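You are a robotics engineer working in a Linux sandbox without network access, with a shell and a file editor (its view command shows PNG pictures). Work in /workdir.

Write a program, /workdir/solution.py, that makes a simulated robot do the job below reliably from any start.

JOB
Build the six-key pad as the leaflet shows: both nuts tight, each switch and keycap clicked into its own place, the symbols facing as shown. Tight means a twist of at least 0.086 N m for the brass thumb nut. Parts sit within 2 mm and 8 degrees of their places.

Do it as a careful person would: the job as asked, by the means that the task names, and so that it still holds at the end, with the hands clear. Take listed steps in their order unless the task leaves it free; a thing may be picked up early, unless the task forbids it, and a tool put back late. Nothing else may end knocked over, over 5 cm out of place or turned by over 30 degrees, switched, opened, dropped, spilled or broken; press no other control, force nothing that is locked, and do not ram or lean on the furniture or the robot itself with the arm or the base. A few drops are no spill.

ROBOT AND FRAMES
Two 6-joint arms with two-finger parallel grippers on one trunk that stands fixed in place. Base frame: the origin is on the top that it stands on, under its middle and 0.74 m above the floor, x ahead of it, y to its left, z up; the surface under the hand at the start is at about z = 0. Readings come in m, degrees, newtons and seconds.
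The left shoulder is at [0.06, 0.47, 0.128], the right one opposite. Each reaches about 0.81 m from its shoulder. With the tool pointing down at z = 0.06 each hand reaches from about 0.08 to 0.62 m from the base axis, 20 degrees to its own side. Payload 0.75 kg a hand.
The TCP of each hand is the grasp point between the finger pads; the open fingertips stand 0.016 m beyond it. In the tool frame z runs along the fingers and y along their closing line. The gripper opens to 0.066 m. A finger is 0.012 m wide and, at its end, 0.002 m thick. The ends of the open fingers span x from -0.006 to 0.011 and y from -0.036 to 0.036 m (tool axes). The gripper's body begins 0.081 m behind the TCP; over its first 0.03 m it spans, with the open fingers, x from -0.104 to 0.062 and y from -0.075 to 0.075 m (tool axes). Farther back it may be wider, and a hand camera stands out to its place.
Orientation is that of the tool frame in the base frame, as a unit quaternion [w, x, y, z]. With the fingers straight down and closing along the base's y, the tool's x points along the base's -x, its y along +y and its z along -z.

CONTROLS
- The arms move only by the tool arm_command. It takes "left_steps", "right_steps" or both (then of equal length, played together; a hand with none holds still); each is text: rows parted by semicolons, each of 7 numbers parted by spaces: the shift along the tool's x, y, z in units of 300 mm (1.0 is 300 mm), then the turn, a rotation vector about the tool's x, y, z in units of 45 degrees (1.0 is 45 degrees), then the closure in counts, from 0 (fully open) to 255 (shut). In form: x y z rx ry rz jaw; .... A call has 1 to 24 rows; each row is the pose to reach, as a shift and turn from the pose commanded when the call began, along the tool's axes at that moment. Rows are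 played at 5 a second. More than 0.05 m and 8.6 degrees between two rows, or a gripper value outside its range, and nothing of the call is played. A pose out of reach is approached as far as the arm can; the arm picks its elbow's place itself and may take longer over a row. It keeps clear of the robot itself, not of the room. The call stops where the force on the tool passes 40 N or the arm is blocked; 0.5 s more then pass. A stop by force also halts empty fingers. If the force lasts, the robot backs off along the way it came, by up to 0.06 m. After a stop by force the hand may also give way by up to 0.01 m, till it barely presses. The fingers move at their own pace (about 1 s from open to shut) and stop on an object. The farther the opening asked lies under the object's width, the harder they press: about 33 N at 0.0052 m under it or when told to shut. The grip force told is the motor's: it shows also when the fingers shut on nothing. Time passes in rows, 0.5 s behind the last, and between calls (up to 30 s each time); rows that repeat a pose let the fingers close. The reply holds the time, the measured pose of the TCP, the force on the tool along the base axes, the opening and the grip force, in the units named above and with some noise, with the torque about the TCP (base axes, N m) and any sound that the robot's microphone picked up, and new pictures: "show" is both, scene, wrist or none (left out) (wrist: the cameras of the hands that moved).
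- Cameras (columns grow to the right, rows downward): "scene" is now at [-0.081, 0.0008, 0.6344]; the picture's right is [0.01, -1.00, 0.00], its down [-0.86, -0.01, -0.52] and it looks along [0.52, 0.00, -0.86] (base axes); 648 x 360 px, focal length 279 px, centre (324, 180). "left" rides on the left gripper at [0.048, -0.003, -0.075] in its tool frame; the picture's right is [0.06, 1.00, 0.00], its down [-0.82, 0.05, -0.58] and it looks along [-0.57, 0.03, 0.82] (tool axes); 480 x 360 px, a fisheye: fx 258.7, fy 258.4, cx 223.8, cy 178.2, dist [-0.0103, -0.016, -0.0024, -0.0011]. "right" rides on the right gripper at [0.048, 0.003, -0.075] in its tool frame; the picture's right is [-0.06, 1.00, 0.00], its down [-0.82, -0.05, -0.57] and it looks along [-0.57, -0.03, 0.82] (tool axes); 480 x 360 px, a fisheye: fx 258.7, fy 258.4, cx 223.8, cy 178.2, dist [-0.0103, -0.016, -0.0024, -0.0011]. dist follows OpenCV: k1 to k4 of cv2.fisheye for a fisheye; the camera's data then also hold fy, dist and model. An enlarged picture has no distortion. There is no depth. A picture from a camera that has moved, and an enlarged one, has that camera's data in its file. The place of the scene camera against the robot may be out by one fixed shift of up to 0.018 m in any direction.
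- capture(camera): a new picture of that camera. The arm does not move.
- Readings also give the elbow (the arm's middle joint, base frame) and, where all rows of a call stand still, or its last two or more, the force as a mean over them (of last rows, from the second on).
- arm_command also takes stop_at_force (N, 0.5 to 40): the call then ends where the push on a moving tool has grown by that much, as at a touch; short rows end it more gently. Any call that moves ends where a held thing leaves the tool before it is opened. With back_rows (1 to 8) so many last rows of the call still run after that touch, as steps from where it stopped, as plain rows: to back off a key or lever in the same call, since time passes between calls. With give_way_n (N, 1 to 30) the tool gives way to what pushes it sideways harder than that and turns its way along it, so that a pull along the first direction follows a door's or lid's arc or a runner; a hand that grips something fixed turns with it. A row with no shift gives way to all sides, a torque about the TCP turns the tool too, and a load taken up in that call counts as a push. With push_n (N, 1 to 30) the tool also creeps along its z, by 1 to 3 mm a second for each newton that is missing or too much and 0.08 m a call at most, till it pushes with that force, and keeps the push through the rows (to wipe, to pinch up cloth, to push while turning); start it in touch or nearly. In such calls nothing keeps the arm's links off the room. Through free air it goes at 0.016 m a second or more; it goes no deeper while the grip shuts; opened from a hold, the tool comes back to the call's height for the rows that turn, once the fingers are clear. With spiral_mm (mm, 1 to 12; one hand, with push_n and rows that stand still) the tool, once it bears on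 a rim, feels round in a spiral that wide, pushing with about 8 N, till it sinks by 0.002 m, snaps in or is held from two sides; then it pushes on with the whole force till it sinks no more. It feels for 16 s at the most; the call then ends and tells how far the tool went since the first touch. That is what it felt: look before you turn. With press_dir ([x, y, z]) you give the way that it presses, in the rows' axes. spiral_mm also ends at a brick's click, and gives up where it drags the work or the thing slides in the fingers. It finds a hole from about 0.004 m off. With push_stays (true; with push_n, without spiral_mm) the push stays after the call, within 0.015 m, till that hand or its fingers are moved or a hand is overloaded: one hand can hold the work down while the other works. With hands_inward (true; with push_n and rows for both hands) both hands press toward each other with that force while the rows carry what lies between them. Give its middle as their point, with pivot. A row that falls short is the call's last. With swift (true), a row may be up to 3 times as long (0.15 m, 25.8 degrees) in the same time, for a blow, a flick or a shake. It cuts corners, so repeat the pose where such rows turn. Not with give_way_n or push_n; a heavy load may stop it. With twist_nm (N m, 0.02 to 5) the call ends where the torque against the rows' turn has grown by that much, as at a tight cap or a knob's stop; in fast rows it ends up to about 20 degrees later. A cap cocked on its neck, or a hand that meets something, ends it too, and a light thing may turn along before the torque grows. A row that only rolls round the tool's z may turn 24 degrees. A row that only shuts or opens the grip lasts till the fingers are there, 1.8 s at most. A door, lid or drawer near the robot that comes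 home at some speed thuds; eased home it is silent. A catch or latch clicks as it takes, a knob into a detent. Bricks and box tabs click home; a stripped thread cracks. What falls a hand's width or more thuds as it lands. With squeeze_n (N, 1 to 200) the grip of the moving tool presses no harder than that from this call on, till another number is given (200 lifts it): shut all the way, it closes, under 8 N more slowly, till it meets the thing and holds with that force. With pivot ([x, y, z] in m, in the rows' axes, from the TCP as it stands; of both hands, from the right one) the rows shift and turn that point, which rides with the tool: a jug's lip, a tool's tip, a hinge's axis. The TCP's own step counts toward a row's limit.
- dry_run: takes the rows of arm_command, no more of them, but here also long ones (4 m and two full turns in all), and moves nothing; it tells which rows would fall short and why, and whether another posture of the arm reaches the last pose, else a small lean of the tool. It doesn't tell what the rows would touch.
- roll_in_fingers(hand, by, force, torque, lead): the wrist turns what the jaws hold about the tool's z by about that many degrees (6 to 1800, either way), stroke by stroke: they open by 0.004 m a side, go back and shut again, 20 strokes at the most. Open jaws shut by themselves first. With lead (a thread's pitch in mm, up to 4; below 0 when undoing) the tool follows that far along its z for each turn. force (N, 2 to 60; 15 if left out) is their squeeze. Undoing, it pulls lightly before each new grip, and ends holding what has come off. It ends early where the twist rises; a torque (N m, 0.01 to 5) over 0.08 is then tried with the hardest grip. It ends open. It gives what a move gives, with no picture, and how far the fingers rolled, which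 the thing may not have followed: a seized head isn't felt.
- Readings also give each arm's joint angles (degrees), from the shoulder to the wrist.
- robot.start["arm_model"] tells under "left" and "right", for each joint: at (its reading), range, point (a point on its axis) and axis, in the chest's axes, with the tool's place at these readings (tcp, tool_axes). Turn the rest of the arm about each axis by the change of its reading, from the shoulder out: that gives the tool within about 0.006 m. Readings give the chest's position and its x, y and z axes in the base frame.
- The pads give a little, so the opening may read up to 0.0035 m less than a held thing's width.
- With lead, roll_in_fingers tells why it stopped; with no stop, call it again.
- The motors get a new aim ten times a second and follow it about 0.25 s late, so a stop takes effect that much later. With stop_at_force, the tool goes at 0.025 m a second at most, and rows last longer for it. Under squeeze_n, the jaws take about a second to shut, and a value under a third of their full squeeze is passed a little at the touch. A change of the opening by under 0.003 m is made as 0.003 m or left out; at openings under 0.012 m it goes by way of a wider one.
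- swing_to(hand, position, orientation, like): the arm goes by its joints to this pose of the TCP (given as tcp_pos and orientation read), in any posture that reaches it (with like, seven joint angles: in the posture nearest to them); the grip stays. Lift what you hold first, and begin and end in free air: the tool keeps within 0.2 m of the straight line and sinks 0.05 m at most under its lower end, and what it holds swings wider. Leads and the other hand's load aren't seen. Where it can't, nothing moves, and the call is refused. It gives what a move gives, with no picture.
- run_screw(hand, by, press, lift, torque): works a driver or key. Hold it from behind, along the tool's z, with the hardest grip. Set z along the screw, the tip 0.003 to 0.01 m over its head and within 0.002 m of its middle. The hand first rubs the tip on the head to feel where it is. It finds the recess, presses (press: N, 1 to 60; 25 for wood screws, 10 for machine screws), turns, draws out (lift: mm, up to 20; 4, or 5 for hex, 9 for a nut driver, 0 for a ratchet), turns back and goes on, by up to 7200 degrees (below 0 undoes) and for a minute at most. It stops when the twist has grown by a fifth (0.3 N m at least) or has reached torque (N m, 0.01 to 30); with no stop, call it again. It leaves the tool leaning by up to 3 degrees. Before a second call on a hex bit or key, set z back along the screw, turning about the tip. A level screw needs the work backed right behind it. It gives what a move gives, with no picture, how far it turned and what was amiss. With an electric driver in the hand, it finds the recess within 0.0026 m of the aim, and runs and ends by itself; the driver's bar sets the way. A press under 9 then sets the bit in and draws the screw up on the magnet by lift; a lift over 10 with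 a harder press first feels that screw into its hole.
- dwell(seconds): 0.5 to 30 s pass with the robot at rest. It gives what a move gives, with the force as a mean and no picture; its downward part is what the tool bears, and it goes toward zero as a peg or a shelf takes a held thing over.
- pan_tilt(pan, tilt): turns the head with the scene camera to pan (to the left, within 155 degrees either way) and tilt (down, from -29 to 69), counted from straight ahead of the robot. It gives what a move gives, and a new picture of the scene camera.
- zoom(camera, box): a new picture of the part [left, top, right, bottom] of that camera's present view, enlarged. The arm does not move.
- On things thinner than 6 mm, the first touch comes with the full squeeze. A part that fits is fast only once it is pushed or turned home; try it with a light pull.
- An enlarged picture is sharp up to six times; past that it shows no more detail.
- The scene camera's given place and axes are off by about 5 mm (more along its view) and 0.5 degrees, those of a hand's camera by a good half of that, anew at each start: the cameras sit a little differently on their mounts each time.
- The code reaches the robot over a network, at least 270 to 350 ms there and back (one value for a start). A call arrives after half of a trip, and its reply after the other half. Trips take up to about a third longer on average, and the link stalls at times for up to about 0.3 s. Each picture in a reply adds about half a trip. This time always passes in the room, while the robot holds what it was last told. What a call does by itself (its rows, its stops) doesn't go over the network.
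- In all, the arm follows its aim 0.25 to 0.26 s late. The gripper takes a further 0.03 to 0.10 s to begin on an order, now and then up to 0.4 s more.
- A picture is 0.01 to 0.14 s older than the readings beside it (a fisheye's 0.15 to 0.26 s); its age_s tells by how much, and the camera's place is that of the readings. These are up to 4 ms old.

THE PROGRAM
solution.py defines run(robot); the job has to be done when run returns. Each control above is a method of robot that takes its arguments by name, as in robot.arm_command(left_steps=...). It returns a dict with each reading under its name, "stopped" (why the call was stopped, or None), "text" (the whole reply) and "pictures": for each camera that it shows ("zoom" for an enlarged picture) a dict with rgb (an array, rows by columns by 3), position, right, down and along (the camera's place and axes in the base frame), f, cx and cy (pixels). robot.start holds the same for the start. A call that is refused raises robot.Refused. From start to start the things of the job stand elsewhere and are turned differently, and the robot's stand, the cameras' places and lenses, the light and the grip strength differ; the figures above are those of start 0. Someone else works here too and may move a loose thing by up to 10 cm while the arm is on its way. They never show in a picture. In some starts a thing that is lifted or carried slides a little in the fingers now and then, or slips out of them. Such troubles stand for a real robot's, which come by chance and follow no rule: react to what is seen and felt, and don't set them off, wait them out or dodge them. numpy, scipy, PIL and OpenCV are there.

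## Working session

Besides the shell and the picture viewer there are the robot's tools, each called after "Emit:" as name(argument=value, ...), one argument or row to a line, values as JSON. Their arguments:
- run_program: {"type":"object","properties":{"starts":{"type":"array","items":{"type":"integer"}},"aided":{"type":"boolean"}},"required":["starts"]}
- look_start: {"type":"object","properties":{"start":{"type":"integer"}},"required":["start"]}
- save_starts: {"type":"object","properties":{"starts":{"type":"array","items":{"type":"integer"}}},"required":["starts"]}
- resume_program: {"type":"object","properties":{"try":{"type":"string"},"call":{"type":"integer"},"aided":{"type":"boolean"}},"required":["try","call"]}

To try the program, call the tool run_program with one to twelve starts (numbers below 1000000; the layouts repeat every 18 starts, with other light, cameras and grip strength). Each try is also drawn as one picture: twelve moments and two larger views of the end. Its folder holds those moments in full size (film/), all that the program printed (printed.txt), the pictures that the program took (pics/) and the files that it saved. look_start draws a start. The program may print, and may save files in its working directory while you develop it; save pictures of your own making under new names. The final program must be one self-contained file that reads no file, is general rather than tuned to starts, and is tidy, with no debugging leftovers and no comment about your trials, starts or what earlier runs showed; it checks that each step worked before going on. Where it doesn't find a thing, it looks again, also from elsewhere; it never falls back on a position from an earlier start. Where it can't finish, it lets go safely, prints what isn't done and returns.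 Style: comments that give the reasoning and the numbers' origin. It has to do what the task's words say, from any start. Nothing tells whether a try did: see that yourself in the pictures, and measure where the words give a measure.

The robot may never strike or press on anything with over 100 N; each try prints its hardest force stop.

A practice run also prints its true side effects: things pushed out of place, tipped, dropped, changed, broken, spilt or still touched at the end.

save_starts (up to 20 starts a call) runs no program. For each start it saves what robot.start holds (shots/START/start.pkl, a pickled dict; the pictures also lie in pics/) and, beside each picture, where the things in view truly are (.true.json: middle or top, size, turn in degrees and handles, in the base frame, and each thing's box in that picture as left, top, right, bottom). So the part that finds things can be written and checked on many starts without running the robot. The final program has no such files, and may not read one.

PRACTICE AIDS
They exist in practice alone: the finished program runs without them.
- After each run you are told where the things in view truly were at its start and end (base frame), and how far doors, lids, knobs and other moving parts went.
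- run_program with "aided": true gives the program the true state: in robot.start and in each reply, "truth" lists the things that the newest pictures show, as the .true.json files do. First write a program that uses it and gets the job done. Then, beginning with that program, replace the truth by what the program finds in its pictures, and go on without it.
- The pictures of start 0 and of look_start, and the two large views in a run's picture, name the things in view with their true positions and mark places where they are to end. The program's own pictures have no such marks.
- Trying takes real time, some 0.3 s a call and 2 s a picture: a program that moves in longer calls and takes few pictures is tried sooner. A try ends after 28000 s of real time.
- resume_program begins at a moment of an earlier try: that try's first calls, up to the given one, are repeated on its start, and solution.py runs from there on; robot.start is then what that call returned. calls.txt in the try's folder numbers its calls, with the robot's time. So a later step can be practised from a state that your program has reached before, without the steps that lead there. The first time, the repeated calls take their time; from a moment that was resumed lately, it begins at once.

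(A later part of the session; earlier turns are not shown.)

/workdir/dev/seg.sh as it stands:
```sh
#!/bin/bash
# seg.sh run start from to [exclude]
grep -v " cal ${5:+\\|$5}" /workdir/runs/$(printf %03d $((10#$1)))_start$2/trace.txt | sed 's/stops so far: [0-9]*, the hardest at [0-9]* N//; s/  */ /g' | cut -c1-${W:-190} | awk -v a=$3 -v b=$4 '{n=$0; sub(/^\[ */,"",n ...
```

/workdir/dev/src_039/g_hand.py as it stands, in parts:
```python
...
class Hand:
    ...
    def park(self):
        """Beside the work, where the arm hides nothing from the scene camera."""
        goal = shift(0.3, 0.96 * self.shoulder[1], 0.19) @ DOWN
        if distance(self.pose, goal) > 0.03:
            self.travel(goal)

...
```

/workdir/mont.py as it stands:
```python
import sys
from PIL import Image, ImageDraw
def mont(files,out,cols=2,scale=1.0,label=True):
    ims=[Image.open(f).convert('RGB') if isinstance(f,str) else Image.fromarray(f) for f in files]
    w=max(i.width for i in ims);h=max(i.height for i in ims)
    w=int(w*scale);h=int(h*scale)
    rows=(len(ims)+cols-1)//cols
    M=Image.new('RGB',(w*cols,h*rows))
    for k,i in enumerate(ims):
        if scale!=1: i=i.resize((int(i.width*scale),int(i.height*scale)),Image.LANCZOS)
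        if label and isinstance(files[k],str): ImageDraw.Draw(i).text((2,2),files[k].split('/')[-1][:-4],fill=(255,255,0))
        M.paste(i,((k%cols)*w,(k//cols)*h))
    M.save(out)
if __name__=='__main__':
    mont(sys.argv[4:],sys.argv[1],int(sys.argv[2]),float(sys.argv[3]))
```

```bash
cd /workdir; cat src/f_survey.py
```

```text
from e_things import *


# ---------------------------------------------------------------- finding things on the table

TABLE = (-0.08, 0.64), (-0.52, 0.52)    # the part of the table that the arms can reach (x, y)


def top_view(whole, tiles=(), grain=0.7 * MM):
    """Redraws pictures taken from one place as if that camera had looked straight down."""
    eye = whole.pose[:3, 3]
    xs, ys = (np.arange(high - grain / 2, low, -grain) for low, high in TABLE)
    ground = np.stack(np.broadcast_arrays(xs[:, None], ys, 0.0), -1).reshape(-1, 3)
    rgb = np.zeros((len(xs), len(ys), 3), np.float32)
    for picture in (whole, *tiles):
        pixels = picture.project(ground).astype(np.float32)
        seen = picture.inside(pixels, 2).reshape(rgb.shape[:2])
        layer = cv2.remap(picture.rgb, pixels.reshape(*seen.shape, 2), None, cv2.INTER_LINEAR,
                          borderMode=cv2.BORDER_REPLICATE)
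        if picture is whole:
            rgb[:] = first = layer
            blind = ~seen
        elif seen.any():
            # Each enlarged picture has an exposure of its own.
            rgb[seen] = layer[seen] * (first[seen].mean(0) / (layer[seen].mean(0) + 1e-3))
    view = Picture(dict(rgb=rgb.clip(0, 255).astype(np.uint8), position=eye, right=(0, -1, 0), down=(-1, 0, 0),
                        along=(0, 0, -1), f=eye[2] / grain, cx=(TABLE[1][1] - eye[1]) / grain,
                        cy=(TABLE[0][1] - eye[0]) / grain))
    view.blind = blind.astype(np.uint8)
    return view


def cover(view, things, margin=2):
    """Which pixels of a top view show one of the things or nothing, or lie within `margin` of those."""
    mask = view.blind.copy()
    for thing in things:
        for corners in thing.shape.hulls:
            points = apply(thing.pose, corners)
            points[:, 2] = points[:, 2].clip(None, view.pose[2, 3] - 0.03)
            cv2.fillConvexPoly(mask, cv2.convexHull(view.project(points).round().astype(np.int32)), 1)
    return cv2.dilate(mask, np.ones((2 * margin + 1,) * 2, np.uint8))


def table_colour(view, things):
    """The bare table's colour at each pixel: the median over 12 cm, large things left out."""
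    rgb = view.rgb.copy()
    taken = cover(view, things, 6) > 0
    rgb[taken] = np.median(rgb[~taken][::17], axis=0)
    small = cv2.medianBlur(cv2.resize(rgb, None, fx=1 / 8, fy=1 / 8, interpolation=cv2.INTER_AREA), 21)
    return cv2.resize(small, rgb.shape[1::-1]).astype(np.float32) + 1


def find_large(view, thing, shape, taken, prior, level=0.0, rolls=(0,), pitches=(0,)):
    """The best fit of a large thing anywhere in a top view, but on the things already `taken`."""
    middle = shift(*np.mean(TABLE, axis=1), level)
    grain = view.grain(middle[:3, 3])
    # With steps of 4 degrees, the ends of these things are off by 3 mm at the most.
    edges = EdgeMap(view, 3 * MM / grain, 0.45 / grain, cover(view, taken))
    found = [(*edges.slide(shape, middle @ turn("z", yaw) @ turn("x", roll)), roll)
             for yaw in range(0, 360 // thing.turns, 4) for roll in rolls[::2]]
    places = []
    for _, T, roll in sorted(found, key=lambda found: -found[0]):
        T = T @ turn("x", -roll)
        if len(places) < 4 and all(distance(T, other) > 0.02 or angle(T, other) > 15 for other in places):
            places.append(T)
    return max((search(view.around(T[:3, 3], shape.radius + 0.05), shape,
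                       [swivel(T, yaw) @ turn("y", pitch) @ turn("x", roll)
                        for yaw in range(-6, 7, 2) for roll in rolls for pitch in pitches],
                       0.025, 1.2 * MM, prior) for T in places), key=lambda fit: fit.share)


def find_stand(view, stand, room):
    """Boards hide most of a stand's edges, so it is found as a dark patch of its size."""
    shade = (view.smooth / table_colour(view, room.things())).mean(2)
    dark = np.clip(0.62 - shade, -0.15, 0.15) * (1 - cover(view, room.things())) * (1 - cover(view, [room.robot], 35))
    dark = cv2.resize(dark.astype(np.float32), None, fx=1 / 3, fy=1 / 3, interpolation=cv2.INTER_AREA)
    best = 0.0, None
    for yaw in range(0, 180, 3):
        patch = np.zeros((91, 91), np.float32)
        for extra, value in ((8, -1), (0, 1)):
            corners = apply(turn("z", yaw), rect(131 + extra, 54 + extra, 0) * MM)
            cv2.fillConvexPoly(patch, np.round(45 - corners[:, 1::-1] / 3 / view.grain((0, 0, 0))).astype(np.int32), value)
        _, merit, _, pixel = cv2.minMaxLoc(cv2.filter2D(dark, -1, patch, borderType=cv2.BORDER_CONSTANT))
        if merit > best[0]:
            best = merit, stand.lying(*view.on_level(np.multiply(pixel, 3) + 1, 4 * MM)[0, :2], yaw)
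    if best[0] < 15:        # a quarter of a stand scores about 50
        return None
    T = best[1]
    return search(view.around(T[:3, 3], 0.12), stand.shape, [swivel(T, yaw) for yaw in range(-4, 5, 2)], 8 * MM, MM,
                  resting(MM, 0.3), room.screen(T[:3, 3], 0.07)).pose


def unexplained(view, room):
    """The middles of the patches of edges that no known thing accounts for, strongest first."""
    root = 8 * np.sqrt(view.smooth + 8)
    slope = ((cv2.Sobel(root, -1, 1, 0) ** 2 + cv2.Sobel(root, -1, 0, 1) ** 2) / 64).sum(2)
    edges = slope ** 2 / (slope ** 2 + 12.0 ** 2)
    for thing in room.things(room.robot):
        for pixel in Outline(view, thing.shape, thing.pose, 2).pixels:
            cv2.circle(edges, pixel.round().astype(int).tolist(), 4, 0, -1)
    found = [part for part in room.things() if part in room.parts and not (part.mounted and isinstance(part, Board))]
    edges *= 1 - cover(view, [room.robot, room.leaflet, *found], 3)
    density = cv2.GaussianBlur(edges, (0, 0), 6.5 * MM / view.grain((0, 0, 0)))
    while True:
        _, peak, _, pixel = cv2.minMaxLoc(density)
        if peak < 0.05:
            return
        yield pixel
        cv2.circle(density, pixel, round(0.02 / view.grain((0, 0, 0))), 0, -1)


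def pixels_of(view, points):
    """The rows and the columns at which points show."""
    return tuple(np.clip(view.project(points), 0, (view.width - 1, view.height - 1)).round().astype(int).T[::-1])


def colour_seen(view, table, piece, T):
    hidden = piece.blank.hides(piece.paint, apply(inverse(T), view.pose[:3, 3]))
    at = pixels_of(view, apply(T, piece.paint[~hidden | hidden.all()]))
    return np.median(100 * view.smooth[at] / table[at], axis=0)


def colour_misfit(seen, own):
    """About 1 or less for a match, and over 1.5 for the nearest other colour. Shade spares the hue."""
    (light, chroma), (own_light, own_chroma) = ((c.mean(), c - c.mean()) for c in (seen + 1, own))
    vivid, own_vivid = np.linalg.norm(chroma) / light, np.linalg.norm(own_chroma) / own_light
    hue = np.arccos(np.clip(unit(chroma) @ unit(own_chroma), -1, 1)) / DEG * min(1, own_vivid / 0.3) ** 2
    return float(np.linalg.norm([hue / 12, (vivid - own_vivid) / (0.12 + 0.3 * own_vivid),
                                 np.log(light / own_light) / 0.25]))


def find_pieces(view, room, pieces, tumbled):
    """Fits a nut, a switch and a cap to each patch, and shares the patches out by fit and colour.

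    Pieces lie in their likeliest pose unless they may have `tumbled`.
    """
    table = table_colour(view, room.things())
    costs, poses, known = [], [], []
    for pixel in islice(unexplained(view, room), len(pieces) + 10):
        ray = np.concatenate([view.on_level(pixel, z * MM) for z in range(40, -1, -1)])
        level = max(ray[room.clearance(ray) < 0, 2], default=0.0)
        point = view.on_level(pixel, level + 7 * MM)[0]
        patch, screen, tried = view.around(point, 0.04), room.screen(point, 0.02), {}
        for piece in pieces:
            if type(piece) not in tried:
                tilts = piece.rests if tumbled else piece.rests[:1]
                guesses = [T for z in {0.0, level} for T in piece.guesses(point, z, tilts)]
                fit = search(patch, piece.blank, guesses, 12 * MM, 0.8 * MM, resting(MM, 1.5), screen)
                twice = any(kind is type(piece) and distance(T, fit.pose) < 5 * MM for kind, T in known)
                known.append((type(piece), fit.pose))
                tried[type(piece)] = fit.pose, colour_seen(view, table, piece, fit.pose), 4 * (1 - fit.share + twice)
        found = [tried[type(piece)] for piece in pieces]
        costs.append([cost + colour_misfit(colour, piece.colour) for piece, (_, colour, cost) in zip(pieces, found)])
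        poses.append([T for T, _, _ in found])
    costs = np.reshape(costs, (-1, len(pieces))).clip(None, 3.5)
    for i, k in zip(*linear_sum_assignment(costs)):
        if costs[i, k] < 3.5:
            piece, T = pieces[k], poses[i][k]
            piece.pose = search_closely(view.around(T[:3, 3], 0.03), piece.shape, piece.facings(T), 3 * MM, 0.7 * MM,
                                        resting(MM, 1.5), room.screen(T[:3, 3], 0.02), tries=4).pose


def find_again(view, room, thing):
    """The pose of a thing that a top view shows within a few millimetres of where it was, or None."""
    shape, own, reach, yaws = thing.shape, [], 5 * MM, (0,)
    if thing is room.base:
        # One key further along, the pad still fits fairly well, so the search has to reach the better place.
        shape, own, reach, yaws = room.pad(), [part for part in room.parts if part.mounted], 0.05, range(-8, 9, 2)
    point = thing.pose[:3, 3]
    patch = view.around(point, shape.radius + reach + 0.015)
    if min(patch.width, patch.height) < 20:
        return None
    prior = near(3 * MM, 3) if thing in room.parts else resting(0.5 * MM, 0.2)
    fit = search(patch, shape, [swivel(thing.pose, yaw) for yaw in yaws], reach, MM, prior,
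                 room.screen(point, shape.radius, thing, *own))
    if isinstance(thing, Piece):
        colour = colour_seen(view, table_colour(view, room.things()), thing, fit.pose)
        if colour_misfit(colour, thing.colour) > 2:
            return None
    if fit.share < 0.55:
        return None
    return fit.pose if thing in room.parts else flat(fit.pose)


def find_leaflet(view, room):
    guesses = [shift(0.48) @ turn("z", yaw) for yaw in range(-30, 31, 2)]
    room.leaflet.pose = search(view, room.leaflet.shape, guesses, 0.2, 3 * MM, resting(6 * MM, 0.5)).pose


def find_landmarks(view, room, head):
    """Finds the base and the tray, which tell the scene camera's height and tilt, and their sightings."""
    room.base.pose = room.tray.pose = None
    find_leaflet(view, room)
    sightings, stance = [], inverse(head.correction) @ view.pose
    for thing in (room.base, room.tray):
        fit = find_large(view, thing, thing.shape, room.things(), resting(10 * MM, 1))
        if fit.share > 0.55:
            thing.pose = fit.pose
            sightings.append(Sighting(head, stance, thing, view, fit))
    if room.base.pose is None:
        raise Trouble("the scene camera shows no base")
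    calibrate(sightings)
    view.pose = head.viewpoint(stance)
    find_leaflet(view, room)
    return sightings


def find_flat(view, room, thing, shape):
    """The pose of the base or the tray, wherever on the table a top view shows it, or None."""
    taken = [other for other in room.things() if not other.mounted and other not in room.parts[2:]]
    fit = find_large(view, thing, shape, taken, resting(MM, 0.3))
    return flat(fit.pose) if fit.share > 0.55 else None


def find_missing(view, room, tumbled):
    """Looks all over a top view for the things that have no pose."""
    for thing, shape in ((room.base, room.pad()), (room.tray, room.tray.shape)):
        if thing.pose is None:
            thing.pose = find_flat(view, room, thing, shape)
    for board, level in product(room.parts[1::-1], (8, PLATE_TOP)):
        if board.pose is None and not board.mounted:
            # Half off its stand, a board leans by up to 35 degrees across and 8 along. Dropped, it may lie on the pad.
            beneath = room.stands if level < DECK_Z else [room.base, room.parts[0], *room.stands]
            fit = find_large(view, board, board.shape, room.things(*beneath), resting(30 * MM, 15), level * MM,
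                             (-30, -15, 0, 15, 30), (-6, 0, 6))
            printed = cover(view, [room.leaflet])[pixels_of(view, fit.pose[None, :3, 3])].any()
            board.pose = board.like(fit.pose, board.heading) if fit.share > 0.65 and not printed else None
    for stand in room.stands:
        if stand.pose is None:
            stand.pose = find_stand(view, stand, room)
    pieces = [piece for piece in room.parts[2:] if piece.pose is None and not piece.mounted]
    if pieces:
        find_pieces(view, room, pieces, tumbled)


# ---------------------------------------------------------------- calibration

class Sighting:
    """A fit of a landmark (a thing that lies flat on the table) by a camera that stood at `stance`."""

    def __init__(self, camera, stance, landmark, picture, fit):
        self.camera, self.stance, self.landmark = camera, stance, landmark
        self.view = inverse(picture.pose) @ fit.pose
        self.root = 3 * np.linalg.cholesky(fit.information + np.eye(6)).T

    def misfit(self, T):
        return self.root @ to_vector(inverse(self.camera.viewpoint(self.stance) @ self.view) @ T)


def calibrate(sightings):
    """Finds the errors of the cameras and arms, and the landmarks' places, that best fit all sightings.

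    Returns each sighting's misfit in standard deviations.
    """
    cameras, marks = (list(dict.fromkeys(getattr(s, name) for s in sightings)) for name in ("camera", "landmark"))
    starts = [flat(mark.pose) for mark in marks]
    ends = np.cumsum([len(camera.ERRORS) for camera in cameras])

    def misfits(x):
        *errors, places = np.split(x, ends)
        for camera, sizes in zip(cameras, errors):
            camera.set_errors(sizes * camera.ERRORS)
        for mark, T, (dx, dy, yaw) in zip(marks, starts, places.reshape(-1, 3)):
            mark.pose = shift(dx * 0.1, dy * 0.1) @ swivel(T, yaw * 10)
        return np.array([s.misfit(s.landmark.pose) for s in sightings])

    x, weights = np.zeros(ends[-1] + 3 * len(marks)), np.ones((len(sightings), 1))
    for _ in range(6):
        now, unity = misfits(x), np.eye(len(x))
        J = np.stack([((misfits(x + step * 1e-5) - now) * weights).ravel() / 1e-5 for step in unity], 1)
        x = x - np.linalg.solve(J.T @ J + unity, J.T @ (now * weights).ravel() + x)
        sizes = np.sqrt((misfits(x) ** 2).mean(1))
        weights = 1 / np.sqrt(1 + (sizes[:, None] / 2) ** 2)
    return sizes


class Head:
    """The scene camera. It is turned once and then stays, so that one correction holds for it."""

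    ERRORS = np.r_[[10 * MM] * 3, [0.5 * DEG] * 3]

    def __init__(self, robot):
        self.robot, self.correction, self.centre = robot, np.eye(4), np.eye(4)

    def set_errors(self, x):
        self.correction = self.centre @ from_vector(x) @ inverse(self.centre)

    def viewpoint(self, given):
        return self.correction @ given

    def view(self):
        """A top view of the table, from enlarged pictures that each hold about 0.45 by 0.25 m."""
        whole = Picture(self.robot.capture(camera="scene")["pictures"]["scene"])
        self.centre = shift(*whole.pose[:3, 3])
        size, tile = np.array([whole.width, whole.height]), np.array([176, 98])
        pixels = whole.project([(x, y, 0) for x in (-0.05, 0.56) for y in (-0.48, 0.48)])
        low, high = pixels.min(0).clip(0, size), pixels.max(0).clip(0, size)
        us, vs = (np.linspace(a, b - t, int(np.ceil((b - a) / (t - 4)))) for a, b, t in zip(low, high, tile))
        tiles = [Picture(self.robot.zoom(camera="scene", box=[u, v, u + tile[0], v + tile[1]])["pictures"]["zoom"])
                 for v in vs for u in us]
        for picture in (whole, *tiles):
            picture.pose = self.viewpoint(picture.pose)
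        return top_view(whole, tiles)
```

```bash
cd /workdir; python mont.py pics/a.png 3 0.8 runs/039_start111/ov/109.jpg runs/039_start111/ov/117.jpg runs/039_start111/ov/118.jpg runs/039_start109/ov/162.jpg runs/039_start109/ov/164.jpg runs/039_start109/ov/176.jpg; X="pad ov\|LOW\|whole\|travel\|free hands"; W=150 dev/seg.sh 39 100 1600 1815 "$X"
```

```text
[1601 2499.2] loose ov273 0.95/339 [ 0.36 0.32 1.52 0.05 -0.12 -0.1 ] at [473.02 68.15 1.54] tilt 0 colour [163. 111. 130.] med [128. 121. 119.] misfi
[1601 2499.2] grasp left seat 2.1 open 30 [0. 0. 3.87] 
[1604 2503.8] loose ov274 0.94/401 [ 0.04 -0.07 0.08 0.02 0.02 -0.06] at [473.1 68.16 1.62] tilt 0 colour [152. 100. 117.] med [113. 102. 105.] misfit
[1610 2512.5] settle [ 0.03 -0.74 0.2 0.07 -0.03 0.08]
[1611 2513.9] closed F[-0.5, 1.2, -1.2] Tz-0.01 gap16.0
[1614 2516.9] held ov275 0.93/388 [ 0.04 -0.17 -0.1 0.24 -0.46 0.74] gap 16.0 
[1615 2521.3] * arm_command ['stopped in row 11 (left hand): the held thing left the tool']
[1615 2521.3] PRINT The pink keycap: stopped in row 11 (left hand): the held thing left the tool; the commanded pose is now the measured one.
[1629 2529.7] survey missing [] base [310.56 98.26 0. 0. 0. -88.57]
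[1629 2529.7] ===== pink keycap cpu 267
[1629 2529.7] grasp right move 0.0 open 30 [ 1.99 -0. 5.73] 
[1632 2547.9] loose ov276 0.79/214 [-1.16 0.26 1.83 1.76 0.05 0.18] at [332.22 -48.8 9.9 ] tilt 97 colour [89. 59. 66.] med [126. 122. 120.] misfit 2.
[1632 2547.9] grasp right move 0.0 open 30 [ 1.99 -0. 5.73] 
[1635 2552.4] loose ov277 0.80/280 [ 0.34 0.21 0.27 0.05 -0.01 0.02] at [332.27 -49.1 9.53] tilt 97 colour [95. 67. 74.] med [110. 97. 97.] misfit 1.7
[1652 2574.2] settle [ 0.07 2.61 -0.36 -0.12 -0.02 -0.06]
[1652 2574.2] PRINT The pink keycap: the fingers do not get round it.
[1665 2581.8] survey missing [] base [310.56 98.26 0. 0. 0. -88.57]
[1665 2581.8] look over
[1671 2597.2] seated left thumb nut ov280 0.91/200 [-0.45 -0.35 1.1 0.16 0.11 0.42] aside 0.62 h 1.13 
[1675 2597.2] seated right thumb nut ov283 0.83/111 [-0.37 0.14 1.02 0.31 -0.37 -0.07] aside 0.40 h 1.08 
[1679 2597.2] seated purple switch ov286 0.69/116 [ 0.49 0.03 0.71 0.42 -0.1 0.48] aside 0.54 h 0.75 
[1683 2597.2] seated white keycap ov289 0.88/285 [-1.65 -1.6 1.83 -0.02 0.19 -0.02] aside 2.30 h 1.84 
[1687 2597.2] seated teal keycap ov292 0.82/203 [-1.35 -0.99 1.26 0.51 -0.61 -0.17] aside 1.70 h 1.35 
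[1691 2597.2] seated grey keycap ov295 0.81/211 [-0.75 -0.56 0.85 0.9 -0.65 -0.19] aside 0.96 h 0.98 
[1695 2597.2] seated orange keycap ov298 0.77/173 [-0.35 -0.56 0.84 0.72 -0.96 -0.06] aside 0.67 h 0.98 
[1699 2597.2] seated black keycap ov301 0.69/150 [-0.09 -0.45 0.65 0.53 -0.75 -0.29] aside 0.49 h 0.76 
[1699 2597.2] ===== white keycap cpu 332
[1699 2597.2] grasp left seat 0.1 open 30 [0. 0. 3.] 
[1702 2674.0] loose ov302 0.83/343 [-0.69 -0.07 -2.89 0.32 0.22 -0.06] at [309.14 146.81 33.04] tilt 0 colour [258. 188. 194.] med [ 74. 100. 89.] mis
[1702 2674.0] grasp left seat 0.1 open 30 [0. 0. 3.] 
[1705 2674.0] ===== pink keycap cpu 339
[1705 2674.0] grasp right move 0.0 open 30 [ 1.99 -0. 5.73] 
[1709 2694.0] loose ov305 0.80/220 [-1.06 0.46 2.18 2.87 0.03 0.29] at [332.25 -49. 9.76] tilt 97 colour [89. 58. 67.] med [126. 121. 120.] misfit 2.0
[1709 2694.0] grasp right move 0.0 open 30 [ 1.99 -0. 5.73] 
[1712 2698.4] loose ov306 0.79/290 [ 0.07 -0.07 0.07 -0.01 0.05 0.02] at [332.15 -49.02 9.69] tilt 97 colour [91. 65. 75.] med [107. 93. 91.] misfit 1
[1722 2711.8] settle [-0.28 1.03 -0.28 -0.04 -0.09 -0.07]
[1723 2713.5] closed F[-1.0, -1.1, 0.0] Tz0.06 gap16.8
[1726 2716.5] held ov307 0.77/330 [-0.86 0.03 0.86 0.14 0.16 0.85] gap 16.8 
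[1726 2716.5] spot [210. 10. 8.95] 96.5
[1729 2724.1] held ov308 0.72/324 [-0.19 -0.01 0.05 -0.05 0.12 0.06] gap 16.8 
[1736 2733.8] settle [ 0.91 3.11 -1.68 -0.33 -0.16 -0.22]
[1738 2736.6] ===== pink keycap cpu 344
[1738 2736.6] grasp left roll 0.4 open 30 [1.63 0. 4.34] 
[1744 2752.0] loose ov309 0.84/254 [-0.43 1.14 -1.31 -0.5 -0.14 -0.13] at [209.33 11.84 9.53] tilt 96 colour [68. 45. 49.] med [113. 105. 108.] misfit
[1744 2752.0] grasp left roll 0.4 open 30 [1.63 0. 4.33] 
[1747 2756.1] loose ov310 0.78/278 [ 0.4 -0.12 -0.21 0.14 -0.09 0.13] at [209.49 12.08 9.15] tilt 96 colour [57. 46. 44.] med [137. 117. 128.] misfit 
[1761 2774.4] settle [-0.74 -0.49 0.15 0.06 -0.09 0.11]
[1762 2775.9] closed F[-0.4, 0.0, 0.1] Tz-0.12 gap16.6
[1765 2778.9] held ov311 0.82/307 [-1.87 0.05 -0.15 -0.06 -0.21 0.05] gap 16.6 
[1765 2778.9] PRINT The pink keycap: there is no place to put it down.
[1766 2784.4] spot [200. 10. 8.95] 96.5
[1769 2788.5] held ov312 0.83/294 [-0.01 0.01 -0.01 0.01 0.05 0.1 ] gap 16.6 
[1776 2798.3] settle [ 1.78 -0.03 -0.85 0.08 0.11 -0.23]
[1792 2811.0] survey missing [] base [310.55 98.26 0. 0. 0. -88.57]
[1792 2811.0] ===== pink keycap cpu 356
[1792 2811.0] grasp left roll 1.1 open 30 [1.72 0. 4.49] 
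[1796 2830.1] loose ov313 0.80/210 [-0.47 0.49 0.64 1.16 -0.29 0.04] at [200.8 10.57 9.36] tilt 96 colour [71. 51. 53.] med [124. 113. 118.] misfit 3.
[1796 2830.1] grasp left roll 1.0 open 30 [1.72 0. 4.48] 
[1799 2834.3] loose ov314 0.79/266 [ 0.06 0.02 0.02 0.03 -0.16 0.07] at [200.8 10.55 9.29] tilt 96 colour [61. 53. 49.] med [122. 104. 114.] misfit 4.
[1809 2847.8] settle [-0.09 -0.38 0.44 0.28 0.05 0.1 ]
[1810 2849.2] closed F[0.2, -6.4, -0.5] Tz-0.02 gap16.6
[1813 2852.3] held ov315 0.73/299 [-2.99 -0.01 0.29 -0.43 0.26 -0.84] gap 16.6 
[1813 2852.3] PRINT The pink keycap: there is no place to put it down.
[1814 2858.3] spot [200. 10. 8.95] 96.5
```

View /workdir/pics/a.png

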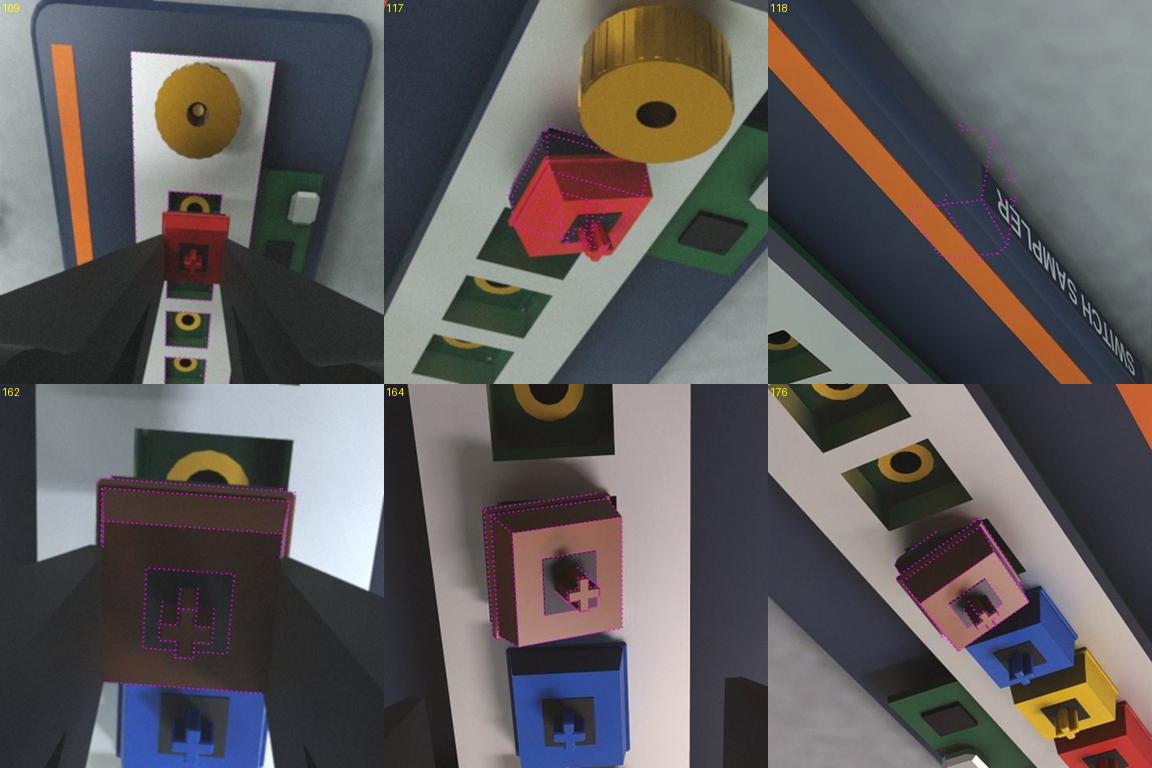

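```bash
cd /workdir
X="pad ov\|LOW\|whole\|free hands\|survey"; W=170 dev/seg.sh 39 113 108 190 "$X" | head -34; W=170 dev/seg.sh 39 104 120 160 "$X"; W=170 dev/seg.sh 39 113 636 720 "$X\|out of reach, appr"
```

```text
[ 108 201.6] both [0.25 0.13 7.35 1.4 0.1 0.02] aside 0.30 h 7.68 F[0.1, 0.7, 2.1] Tz0.03 gap31.6
[ 116 214.0] settle [ 0.15 -0.38 -0.26 -0.1 0.04 0.02]
[ 117 215.5] press (2, 5, 5) F[1.3, 0.3, 7.8] Tz0.02 gap31.6 [ 0.24 -0.27 -0.54]
[ 123 221.0] seated circuit board ov11 0.99/376 [-0.39 -0.22 -0.61 -0.13 0.13 0.12] aside 0.56 h -0.43 [(' base', [0.193, -0.103, 0.016], 78.0, 0), ('board', [0.184, -0.1
[ 123 221.0] ===== switch plate cpu 37
[ 123 221.0] grasp right seat 3.7 open 40 [-14. 0. 2.4] 
[ 123 221.0] PRINT The switch plate: a pose is out of reach.
[ 126 231.9] travel right [ 300. -451.2 190. ] [ 4. -21. 116. 1. 84. 8.]
[ 133 231.9] ===== switch plate cpu 41
[ 133 231.9] grasp right seat 3.7 open 40 [-14. 0. 2.4] 
[ 133 231.9] PRINT The switch plate: a pose is out of reach.
[ 140 231.9] look over
[ 141 251.2] travel right [ 173.63 -148.25 47.4 ] [ 71. -3. 128. -1. 38. 4.]
[ 144 252.6] seated circuit board ov13 0.90/412 [-0.48 -0.16 -0.14 -0.12 -0.18 0.22] aside 0.68 h 0.11 [(' base', [0.193, -0.103, 0.016], 78.0, 0), ('board', [0.184, -0.1
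[ 144 252.6] ===== switch plate cpu 47
[ 144 252.6] grasp right seat 3.7 open 40 [-14. 0. 2.4] 
[ 144 252.6] PRINT The switch plate: a pose is out of reach.
[ 147 262.5] travel right [ 300. -451.2 190. ] [ 5. -22. 116. 1. 84. 8.]
[ 154 262.5] ===== switch plate cpu 51
[ 154 262.5] grasp right seat 3.7 open 40 [-14. 0. 2.4] 
[ 154 262.5] PRINT The switch plate: a pose is out of reach.
[ 161 262.5] look over
[ 162 281.7] travel right [ 173.63 -148.25 47.4 ] [ 71. -3. 129. -0. 38. 4.]
[ 165 283.2] seated circuit board ov15 0.90/413 [-0.51 -0.16 -0.04 -0.14 -0.23 0.23] aside 0.71 h 0.28 [(' base', [0.193, -0.103, 0.016], 78.0, 0), ('board', [0.184, -0.1
[ 165 283.2] ===== switch plate cpu 56
[ 165 283.2] grasp right seat 3.7 open 40 [-14. 0. 2.4] 
[ 165 283.2] PRINT The switch plate: a pose is out of reach.
[ 168 293.3] travel right [ 300. -451.2 190. ] [ 5. -21. 116. 1. 84. 8.]
[ 175 293.3] ===== switch plate cpu 60
[ 175 293.3] grasp right seat 3.7 open 40 [-14. 0. 2.4] 
[ 178 316.1] travel right [ 252.57 -340.84 37.89] [ 58. -24. 156. -43. 38. -172.]
[ 180 317.5] loose ov16 1.00/339 [ 2.52 -0.57 -2.09 -0.65 -1.21 0.05] at [ 267.97 -358.32 7.55] tilt 30 
[ 180 317.5] grasp right seat 5.0 open 37 [14. 0. 2.82] 
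[ 181 322.9] travel right [ 251.47 -364.4 35.58] [ 60. -17. 152. -41. 51. -170.]
[ 120 215.7] held ov10 0.82/154 [ 0.05 -0.11 0.83 -3.47 -0.26 -0.04] gap 33.1 
[ 121 215.7] both [-0.17 -0.41 15.66 -3.42 -0.18 1.82] aside 2.85 h 16.31 F[-3.6, 9.8, -1.1] Tz0.00 gap33.1
[ 133 232.0] settle [ 0.04 0.46 -0.11 -0. -0.07 -0.08]
[ 136 235.5] held ov12 0.73/155 [ 0.09 -1.08 1.09 -2.36 0.47 -0.01] gap 33.1 
[ 137 235.5] both [-0.4 -1.57 10.32 -2.3 0.54 -2.17] aside 4.47 h 11.29 F[-1.2, 3.1, 3.7] Tz0.01 gap33.1
[ 140 240.1] held ov14 0.73/153 [-0.06 0.65 1.21 -0.73 -0.23 -0.1 ] gap 33.1 
[ 141 240.1] both [ 1.04 0.71 16.58 -0.75 -0.47 -0. ] aside 1.25 h 17.30 F[-4.3, 11.9, -1.1] Tz0.03 gap33.1
[ 147 249.6] settle [-0.3 -0.1 -0.13 0.06 0.03 -0.01]
[ 150 253.2] held ov16 0.73/157 [ 0.01 -0.14 1.3 -5.99 -1.01 0.26] gap 33.1 
[ 151 253.2] both [ 0.25 -0.03 10.72 -6.07 -0.97 0.44] aside 0.75 h 12.80 F[-0.4, 0.3, -2.1] Tz0.02 gap33.1
[ 151 253.2] PRINT The circuit board: a straight move leaves the arm's reach.
[ 152 256.4] spot [290. 20. 1.8] 0.0
[ 153 265.4] travel left [246.91 48.98 23.09] [ 66. 38. 70. 2. 87. -27.]
[ 155 266.7] held ov18 0.87/155 [ 0.02 0.19 -1.58 4.45 0.61 0.09] gap 33.1 
[ 157 270.6] settle [ 0.82 -1.56 -0.63 0.27 0.05 0.06]
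[ 642 1104.1] ===== red switch cpu 116
[ 642 1104.1] grasp right move 4.5 open 27 [1.31 0. 2.11] 
[ 644 1121.8] travel right [ 59.34 -62.97 29.81] [ 74. 26. 97. 34. 72. -123.]
[ 646 1123.3] loose ov95 0.76/275 [-0.04 -1.19 0.8 0.13 -1.95 0.05] at [ 42.63 -63.26 7.16] tilt 101 colour [131. 60. 55.] med [126. 123. 114.] misfit 1.7 
[ 646 1123.3] grasp right move 5.2 open 23 [1.36 0. 2.07] 
[ 649 1127.8] loose ov96 0.76/323 [ 0.11 -0.09 0.31 -0.02 1.63 0.02] at [ 42.34 -63.2 6.99] tilt 103 colour [32. 33. 33.] med [118. 115. 106.] misfit 12.7 
[ 666 1150.3] settle [ 1.99 2.06 0.36 -0.23 0.26 0.14]
[ 666 1150.3] PRINT The red switch: the fingers do not get round it.
[ 668 1153.3] REFUSED swing_to it found no way there; nothing moved
[ 670 1164.0] travel right [ 300. -451.2 190. ] [ 4. -22. 116. 1. 85. 8.]
[ 677 1164.0] look over
[ 679 1176.0] travel right [ 172.66 -150.89 47.4 ] [ 71. -3. 129. -1. 38. 4.]
[ 682 1177.3] seated left thumb nut ov98 0.85/243 [ 0.34 0.03 0.25 0.16 0.25 -0.37] aside 0.37 h 0.29 
[ 684 1177.3] seated right thumb nut ov100 0.87/127 [ 0.1 0.12 0.35 -0.01 0.09 0.04] aside 0.16 h 0.36 
[ 684 1177.3] ===== red switch cpu 123
[ 684 1177.3] grasp right move 4.6 open 27 [1.33 0. 2.1 ] 
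[ 686 1189.0] travel right [ 59.26 -62.95 29.87] [ 74. 26. 97. 34. 73. -123.]
[ 688 1190.3] loose ov101 0.76/275 [-0.18 -1.07 0.74 0.16 -1.55 0.1 ] at [ 42.6 -63.36 7.37] tilt 101 colour [132. 61. 57.] med [131. 128. 119.] misfit 1.8 
[ 688 1190.3] grasp right move 5.1 open 23 [1.37 0. 2.06] 
[ 691 1197.3] loose ov102 0.80/319 [ 0.29 -0.03 0.22 -0.06 2.66 -0.08] at [ 42.43 -63.35 7.05] tilt 104 colour [32. 33. 33.] med [124. 120. 111.] misfit 13.0 
[ 708 1219.8] settle [ 1.46 1.29 -1.8 -0.17 -0.07 -0.03]
[ 708 1219.8] PRINT The red switch: the fingers do not get round it.
[ 712 1233.0] travel right [ 300. -451.2 190. ] [ 5. -21. 115. 0. 85. 8.]
[ 719 1233.0] ===== red switch cpu 132
[ 719 1233.0] grasp right move 5.1 open 23 [1.37 0. 2.06] 
```

```bash
cd /workdir; cat src/c_vision.py; sed -n 1,95p src/a_geometry.py | grep -n "^def \|^[A-Z]" 
```

```text
from b_shapes import *


# ---------------------------------------------------------------- pictures and model fitting

class Picture:
    """A camera's picture with its lens; `pose` is the camera's pose in the robot's base frame."""

    def __init__(self, data):
        self.rgb = data["rgb"]
        self.height, self.width = self.rgb.shape[:2]
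        axes = np.stack([data["right"], data["down"], data["along"]], 1)
        self.pose = pose(nearest_rotation(axes), data["position"])
        self.focal = np.array([data["f"], data.get("fy", data["f"])])
        self.centre = np.array([data["cx"], data["cy"]]) - 0.5      # pixel middles count from 0.5
        self.fisheye = data.get("dist")
        self.smooth = cv2.GaussianBlur(self.rgb.astype(np.float32), (0, 0), 1.0)

    def around(self, point, radius):
        """The part of this picture that lies within `radius` (m) of a point."""
        middle, half = self.project(point)[0], radius / self.grain(point)
        (u0, v0), (u1, v1) = np.clip([middle - half, middle + half], 0, (self.width, self.height)).astype(int)
        part = copy.copy(self)
        part.rgb, part.smooth = self.rgb[v0:v1, u0:u1], self.smooth[v0:v1, u0:u1]
        part.height, part.width, part.centre = v1 - v0, u1 - u0, self.centre - (u0, v0)
        return part

    def grain(self, point):
        """Metres to a pixel at a point."""
        seen = apply(inverse(self.pose), point)
        return (seen[2] if self.fisheye is None else np.linalg.norm(seen)) / self.focal[0]

    def _bend(self, theta):
        return 1 + sum(k * theta ** (2 * i + 2) for i, k in enumerate(self.fisheye))

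    def pixels(self, points):
        """Where points, given in the camera's frame, show."""
        if self.fisheye is None:
            return points[:, :2] / np.maximum(points[:, 2:], 1e-4) * self.focal + self.centre
        r = np.hypot(points[:, :1], points[:, 1:2]) + 1e-12
        theta = np.arctan2(r, points[:, 2:])
        return points[:, :2] / r * theta * self._bend(theta) * self.focal + self.centre

    def rays(self, pixels):
        m = (np.atleast_2d(pixels) - self.centre) / self.focal
        if self.fisheye is None:
            return unit(np.c_[m, np.ones(len(m))])
        bent = theta = np.linalg.norm(m, axis=1, keepdims=True) + 1e-12
        for _ in range(6):
            theta = bent / self._bend(theta)
        return np.c_[m / bent * np.sin(theta), np.cos(theta)]

    def project(self, points):
        return self.pixels(apply(inverse(self.pose), np.atleast_2d(points)))

    def on_level(self, pixels, z):
        """Where the pixels' rays meet the level plane at height z."""
        rays = self.rays(pixels) @ self.pose[:3, :3].T
        return self.pose[:3, 3] + rays * ((z - self.pose[2, 3]) / np.minimum(rays[:, 2:], -1e-3))

    def inside(self, pixels, margin=3):
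        return ((pixels > margin) & (pixels < np.array([self.width, self.height]) - 1 - margin)).all(1)


class Outline:
    """Points every few pixels along the edges of a shape at pose T that a picture shows."""

    def __init__(self, picture, shape, T, step=5.0, screen=None, clip=True):
        view = inverse(picture.pose) @ T
        eye, e = inverse(view)[:3, 3], shape.edges
        sight = eye - e[:, :3]
        sides = (e[:, 6:9] * sight).sum(1) * (e[:, 9:] * sight).sum(1)
        a, b = apply(view, e[:, :3]), apply(view, e[:, 3:6])
        length = np.linalg.norm(picture.pixels(a) - picture.pixels(b), axis=1).clip(0, 3000)
        # Carrying the remainder from edge to edge samples a ring of short edges evenly, too.
        reach = np.cumsum(np.where(sides <= 0, length, 0))
        at = np.arange(step / 2, reach[-1], step)
        i = np.searchsorted(reach, at)
        along = e[i, 3:6] - e[i, :3]
        points = e[i, 3:6] - along * ((reach[i] - at) / length[i])[:, None]
        seen = apply(view, points)
        keep = (seen[:, 2] > 0.01) & (picture.inside(picture.pixels(seen)) | (not clip))
        keep[keep] = ~shape.hides(points[keep], eye)
        if screen is not None:
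            keep[keep] = ~screen.hides(apply(T, points[keep]), picture.pose[:3, 3])
        self.picture, self.points, self.edge = picture, points[keep], i[keep]
        self.pixels = picture.pixels(seen[keep])
        self.tangents = unit(picture.pixels(apply(view, self.points + unit(along[keep]) * 1e-4)) - self.pixels)
        self.normals = self.tangents[:, ::-1] * (-1, 1)

    def match(self, radius):
        """Finds the picture's edge across each point, within `radius` pixels."""
        offsets = np.arange(-radius - 1, radius + 1.01, 0.5)
        profile = 0
        for slide in (-1.5, 0, 1.5):
            at = (self.pixels + self.tangents * slide)[:, None] + self.normals[:, None] * offsets[:, None]
            profile = profile + cv2.remap(self.picture.smooth, at.astype(np.float32), None, cv2.INTER_LINEAR,
                                          borderMode=cv2.BORDER_REPLICATE) / 3
        # The grain grows with the root of the brightness, so slopes are judged against that.
        profile = profile * 4 / np.sqrt(profile.mean(1, keepdims=True) + 8)
        slope = np.linalg.norm(profile[:, 2:] - profile[:, :-2], axis=2)
        before, here, after, offsets = slope[:, :-2], slope[:, 1:-1], slope[:, 2:], offsets[2:-2]
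        merit = ((here >= before) & (here >= after)) * here / (here + 3) * np.exp(-0.8 * (offsets / radius) ** 2)
        best = np.arange(len(merit)), merit.argmax(1)
        a, b, c = before[best], here[best], after[best]
        offset = offsets[best[1]] + 0.5 * np.clip(0.5 * (a - c) / np.minimum(a - 2 * b + c, -1e-6), -1, 1)
        self.found = self.pixels + self.normals * offset[:, None]
        self.weights = (merit[best] > 0) * (b > 0.8) * (b / (b + 2)) ** 2      # 0.8: the grain's slope

    def misfit(self, T):
        """Distances (pixels) to the found edges at pose T, and their change with a step of T."""
        view = inverse(self.picture.pose) @ T
        seen = apply(view, self.points)
        pixels = self.picture.pixels(seen)
        pull = np.stack([((self.picture.pixels(seen + axis * 1e-6) - pixels) * self.normals).sum(1) / 1e-6
                         for axis in view[:3, :3].T], 1)
        return ((self.found - pixels) * self.normals).sum(1), np.c_[pull, np.cross(self.points, pull)]


class Fit:
    """A fitted pose, the share of the model's edges that the pictures confirm, and its information."""

    def __init__(self, T, share=0.0, count=0, information=np.zeros((6, 6))):
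        self.pose, self.share, self.count, self.information = T, share, count, information


def near(metres, degrees):
    """A prior: the pose is about as guessed, on all axes or on each. Priors give standard deviations."""
    return lambda guess, T: to_vector(inverse(guess) @ T) / np.r_[np.ones(3) * metres, np.ones(3) * degrees * DEG]


def resting(metres, degrees):
    """A prior: height and tilt are about as guessed, place and turn on the table are free."""
    return lambda guess, T: np.r_[(T[:3, 3] - guess[:3, 3]) / (0.3, 0.3, metres),
                                  np.cross(T[2, :3], guess[2, :3]) / (degrees * DEG)]


def refine(picture, shape, T, prior, radii=(5, 3, 2, 2), screen=None):
    """Moves a shape from pose T till its edges lie on the picture's; prior(T) holds it back."""
    step = np.clip(shape.radius / picture.grain(T[:3, 3]) / 8, 2, 5)
    for radius in radii:
        outline = Outline(picture, shape, T, step, screen)
        if len(outline.points) < 12:
            return Fit(T)
        outline.match(radius)
        found, known = outline.weights, prior(T)
        slope = np.stack([(prior(T @ from_vector(step * 1e-6)) - known) / 1e-6 for step in np.eye(6)], 1)
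        for width in (0.5, 0.3, 0.2, 0.2):
            misfit, J = outline.misfit(T)
            # Neighbouring points share their errors, so ten of them count as one of 1 px.
            weights = 0.1 * found / (1 + (misfit / max(0.5, radius * width)) ** 2)
            information = J.T @ (J * weights[:, None])
            T = T @ from_vector(np.linalg.solve(information + slope.T @ slope + np.eye(6),
                                                J.T @ (misfit * weights) - slope.T @ prior(T)))
    return Fit(T, float(np.mean((np.abs(misfit) < 1) * np.minimum(1, found / 0.4))), len(found), information)


class EdgeMap:
    """A shrunken picture's edge strength in eight directions, to try many poses quickly."""

    def __init__(self, picture, shrink, reach, blind=None):
        self.picture, self.shrink, self.reach = picture, shrink, int(np.ceil(reach / shrink))
        size = round(picture.width / shrink), round(picture.height / shrink)
        self.scale = np.divide(size, (picture.width, picture.height))
        small = cv2.resize(picture.rgb.astype(np.float32), size, interpolation=cv2.INTER_AREA)
        small = cv2.GaussianBlur(8 * np.sqrt(small + 8), (0, 0), 0.8)
        gx, gy = cv2.Sobel(small, -1, 1, 0) / 8, cv2.Sobel(small, -1, 0, 1) / 8
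        xx, xy, yy = (gx * gx).sum(2), (gx * gy).sum(2), (gy * gy).sum(2)
        strength = np.sqrt(xx + yy)
        if blind is not None:
            strength *= 1 - cv2.resize(blind, size, interpolation=cv2.INTER_NEAREST)
        self.pad = 2 * self.reach + 1
        self.maps = []
        for a in np.arange(8) * np.pi / 4:
            agree = ((xx - yy) * np.cos(a) + 2 * xy * np.sin(a)) / (xx + yy + 1e-6)
            merit = np.maximum(agree, 0) ** 2 * strength ** 2 / (strength ** 2 + 2.0 ** 2)
            self.maps.append(np.pad(merit.astype(np.float32), self.pad, constant_values=0.1))

    def slide(self, shape, T, screen=None):
        """The best merit of the shape's outline when slid over the picture, and the pose for it."""
        outline = Outline(self.picture, shape, T, 2.5 * self.shrink, screen, clip=False)
        r = self.reach
        at = np.round((outline.pixels + 0.5) * self.scale - 0.5).astype(int) + self.pad
        near = ((at >= r) & (at < np.array(self.maps[0].shape[::-1]) - r)).all(1)
        if near.sum() < 8:
            return 0.0, T
        bins = np.round(np.arctan2(outline.normals[:, 1], outline.normals[:, 0]) / (np.pi / 8)).astype(int) % 8
        total = sum(self.maps[k][v - r:v + r + 1, u - r:u + r + 1] for (u, v), k in zip(at[near], bins[near]))
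        v, u = np.unravel_index(total.argmax(), total.shape)
        middle = apply(inverse(self.picture.pose) @ T, outline.points[near].mean(0))
        ray = self.picture.rays(self.picture.pixels(middle[None]) + (np.array([u, v]) - r) / self.scale)[0]
        step = self.picture.pose[:3, :3] @ (ray * middle[2] / ray[2] - middle)
        return float(total.max() / (near.sum() + 5)), shift(*step) @ T


def search(picture, shape, guesses, reach, detail, prior, screen=None, tries=3):
    """The best fit that starts within `reach` (m) of one of the guessed poses.

    `detail` (m) is how far a guess's outline may be off in form; it sets the coarseness.
    """
    grain = picture.grain(guesses[0][:3, 3])
    shrink = max(1.0, detail / grain)
    edges = EdgeMap(picture, shrink, reach / grain)
    ranked = sorted(((*edges.slide(shape, guess, screen), guess) for guess in guesses), key=lambda found: -found[0])
    radii = [r for r in (16, 10, 6, 4) if r < 3.5 * shrink] + [3, 2, 2]
    return max((refine(picture, shape, T, partial(prior, guess), radii, screen) for _, T, guess in ranked[:tries]),
               key=lambda fit: fit.share)


def search_closely(picture, shape, guesses, reach, detail, prior, screen=None, tries=3):
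    """A search, and finer ones around its result.

    Close parallel edges easily catch a fit a little too near, too far or too tilted.
    """
    fit = search(picture, shape, guesses, reach, detail, prior, screen, tries)
    prior = partial(prior, min(guesses, key=lambda T: angle(T, fit.pose)))
    step = 3 * picture.grain(fit.pose[:3, 3]) / shape.radius        # moves the outline by about three pixels
    edges = EdgeMap(picture, 2.0, 12)
    for _ in range(3):
        R, place = fit.pose[:3, :3], fit.pose[:3, 3]
        nearby = [pose(rotation(picture.pose[:3, 0] * tip * step) @ R, place + (place - picture.pose[:3, 3]) * away * step)
                  for away in range(-2, 3) for tip in (-2.7, 0, 2.7)]
        ranked = sorted((edges.slide(shape, T, screen) for T in nearby), key=lambda found: -found[0])
        finer = max((refine(picture, shape, T, prior, (3, 2, 2), screen) for _, T in ranked[:4]), key=lambda found: found.share)
        if finer.share < fit.share + 0.015:
            break
        fit = finer
    return fit
13:MM = 1e-3
14:DEG = np.pi / 180
19:def pose(R=None, p=None):
28:def shift(x=0.0, y=0.0, z=0.0):
32:def rotation(vector):
36:def turn(axis, degrees):
40:def swivel(T, degrees):
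45:def flat(T):
50:def inverse(T):
54:def apply(T, points):
58:def from_vector(x):
63:def to_vector(T):
67:def distance(A, B):
71:def angle(A, B):
76:def tilt(T):
81:def bearing(v):
85:def wrap(degrees, period=360):
89:def unit(v):
93:def nearest_rotation(M):
```

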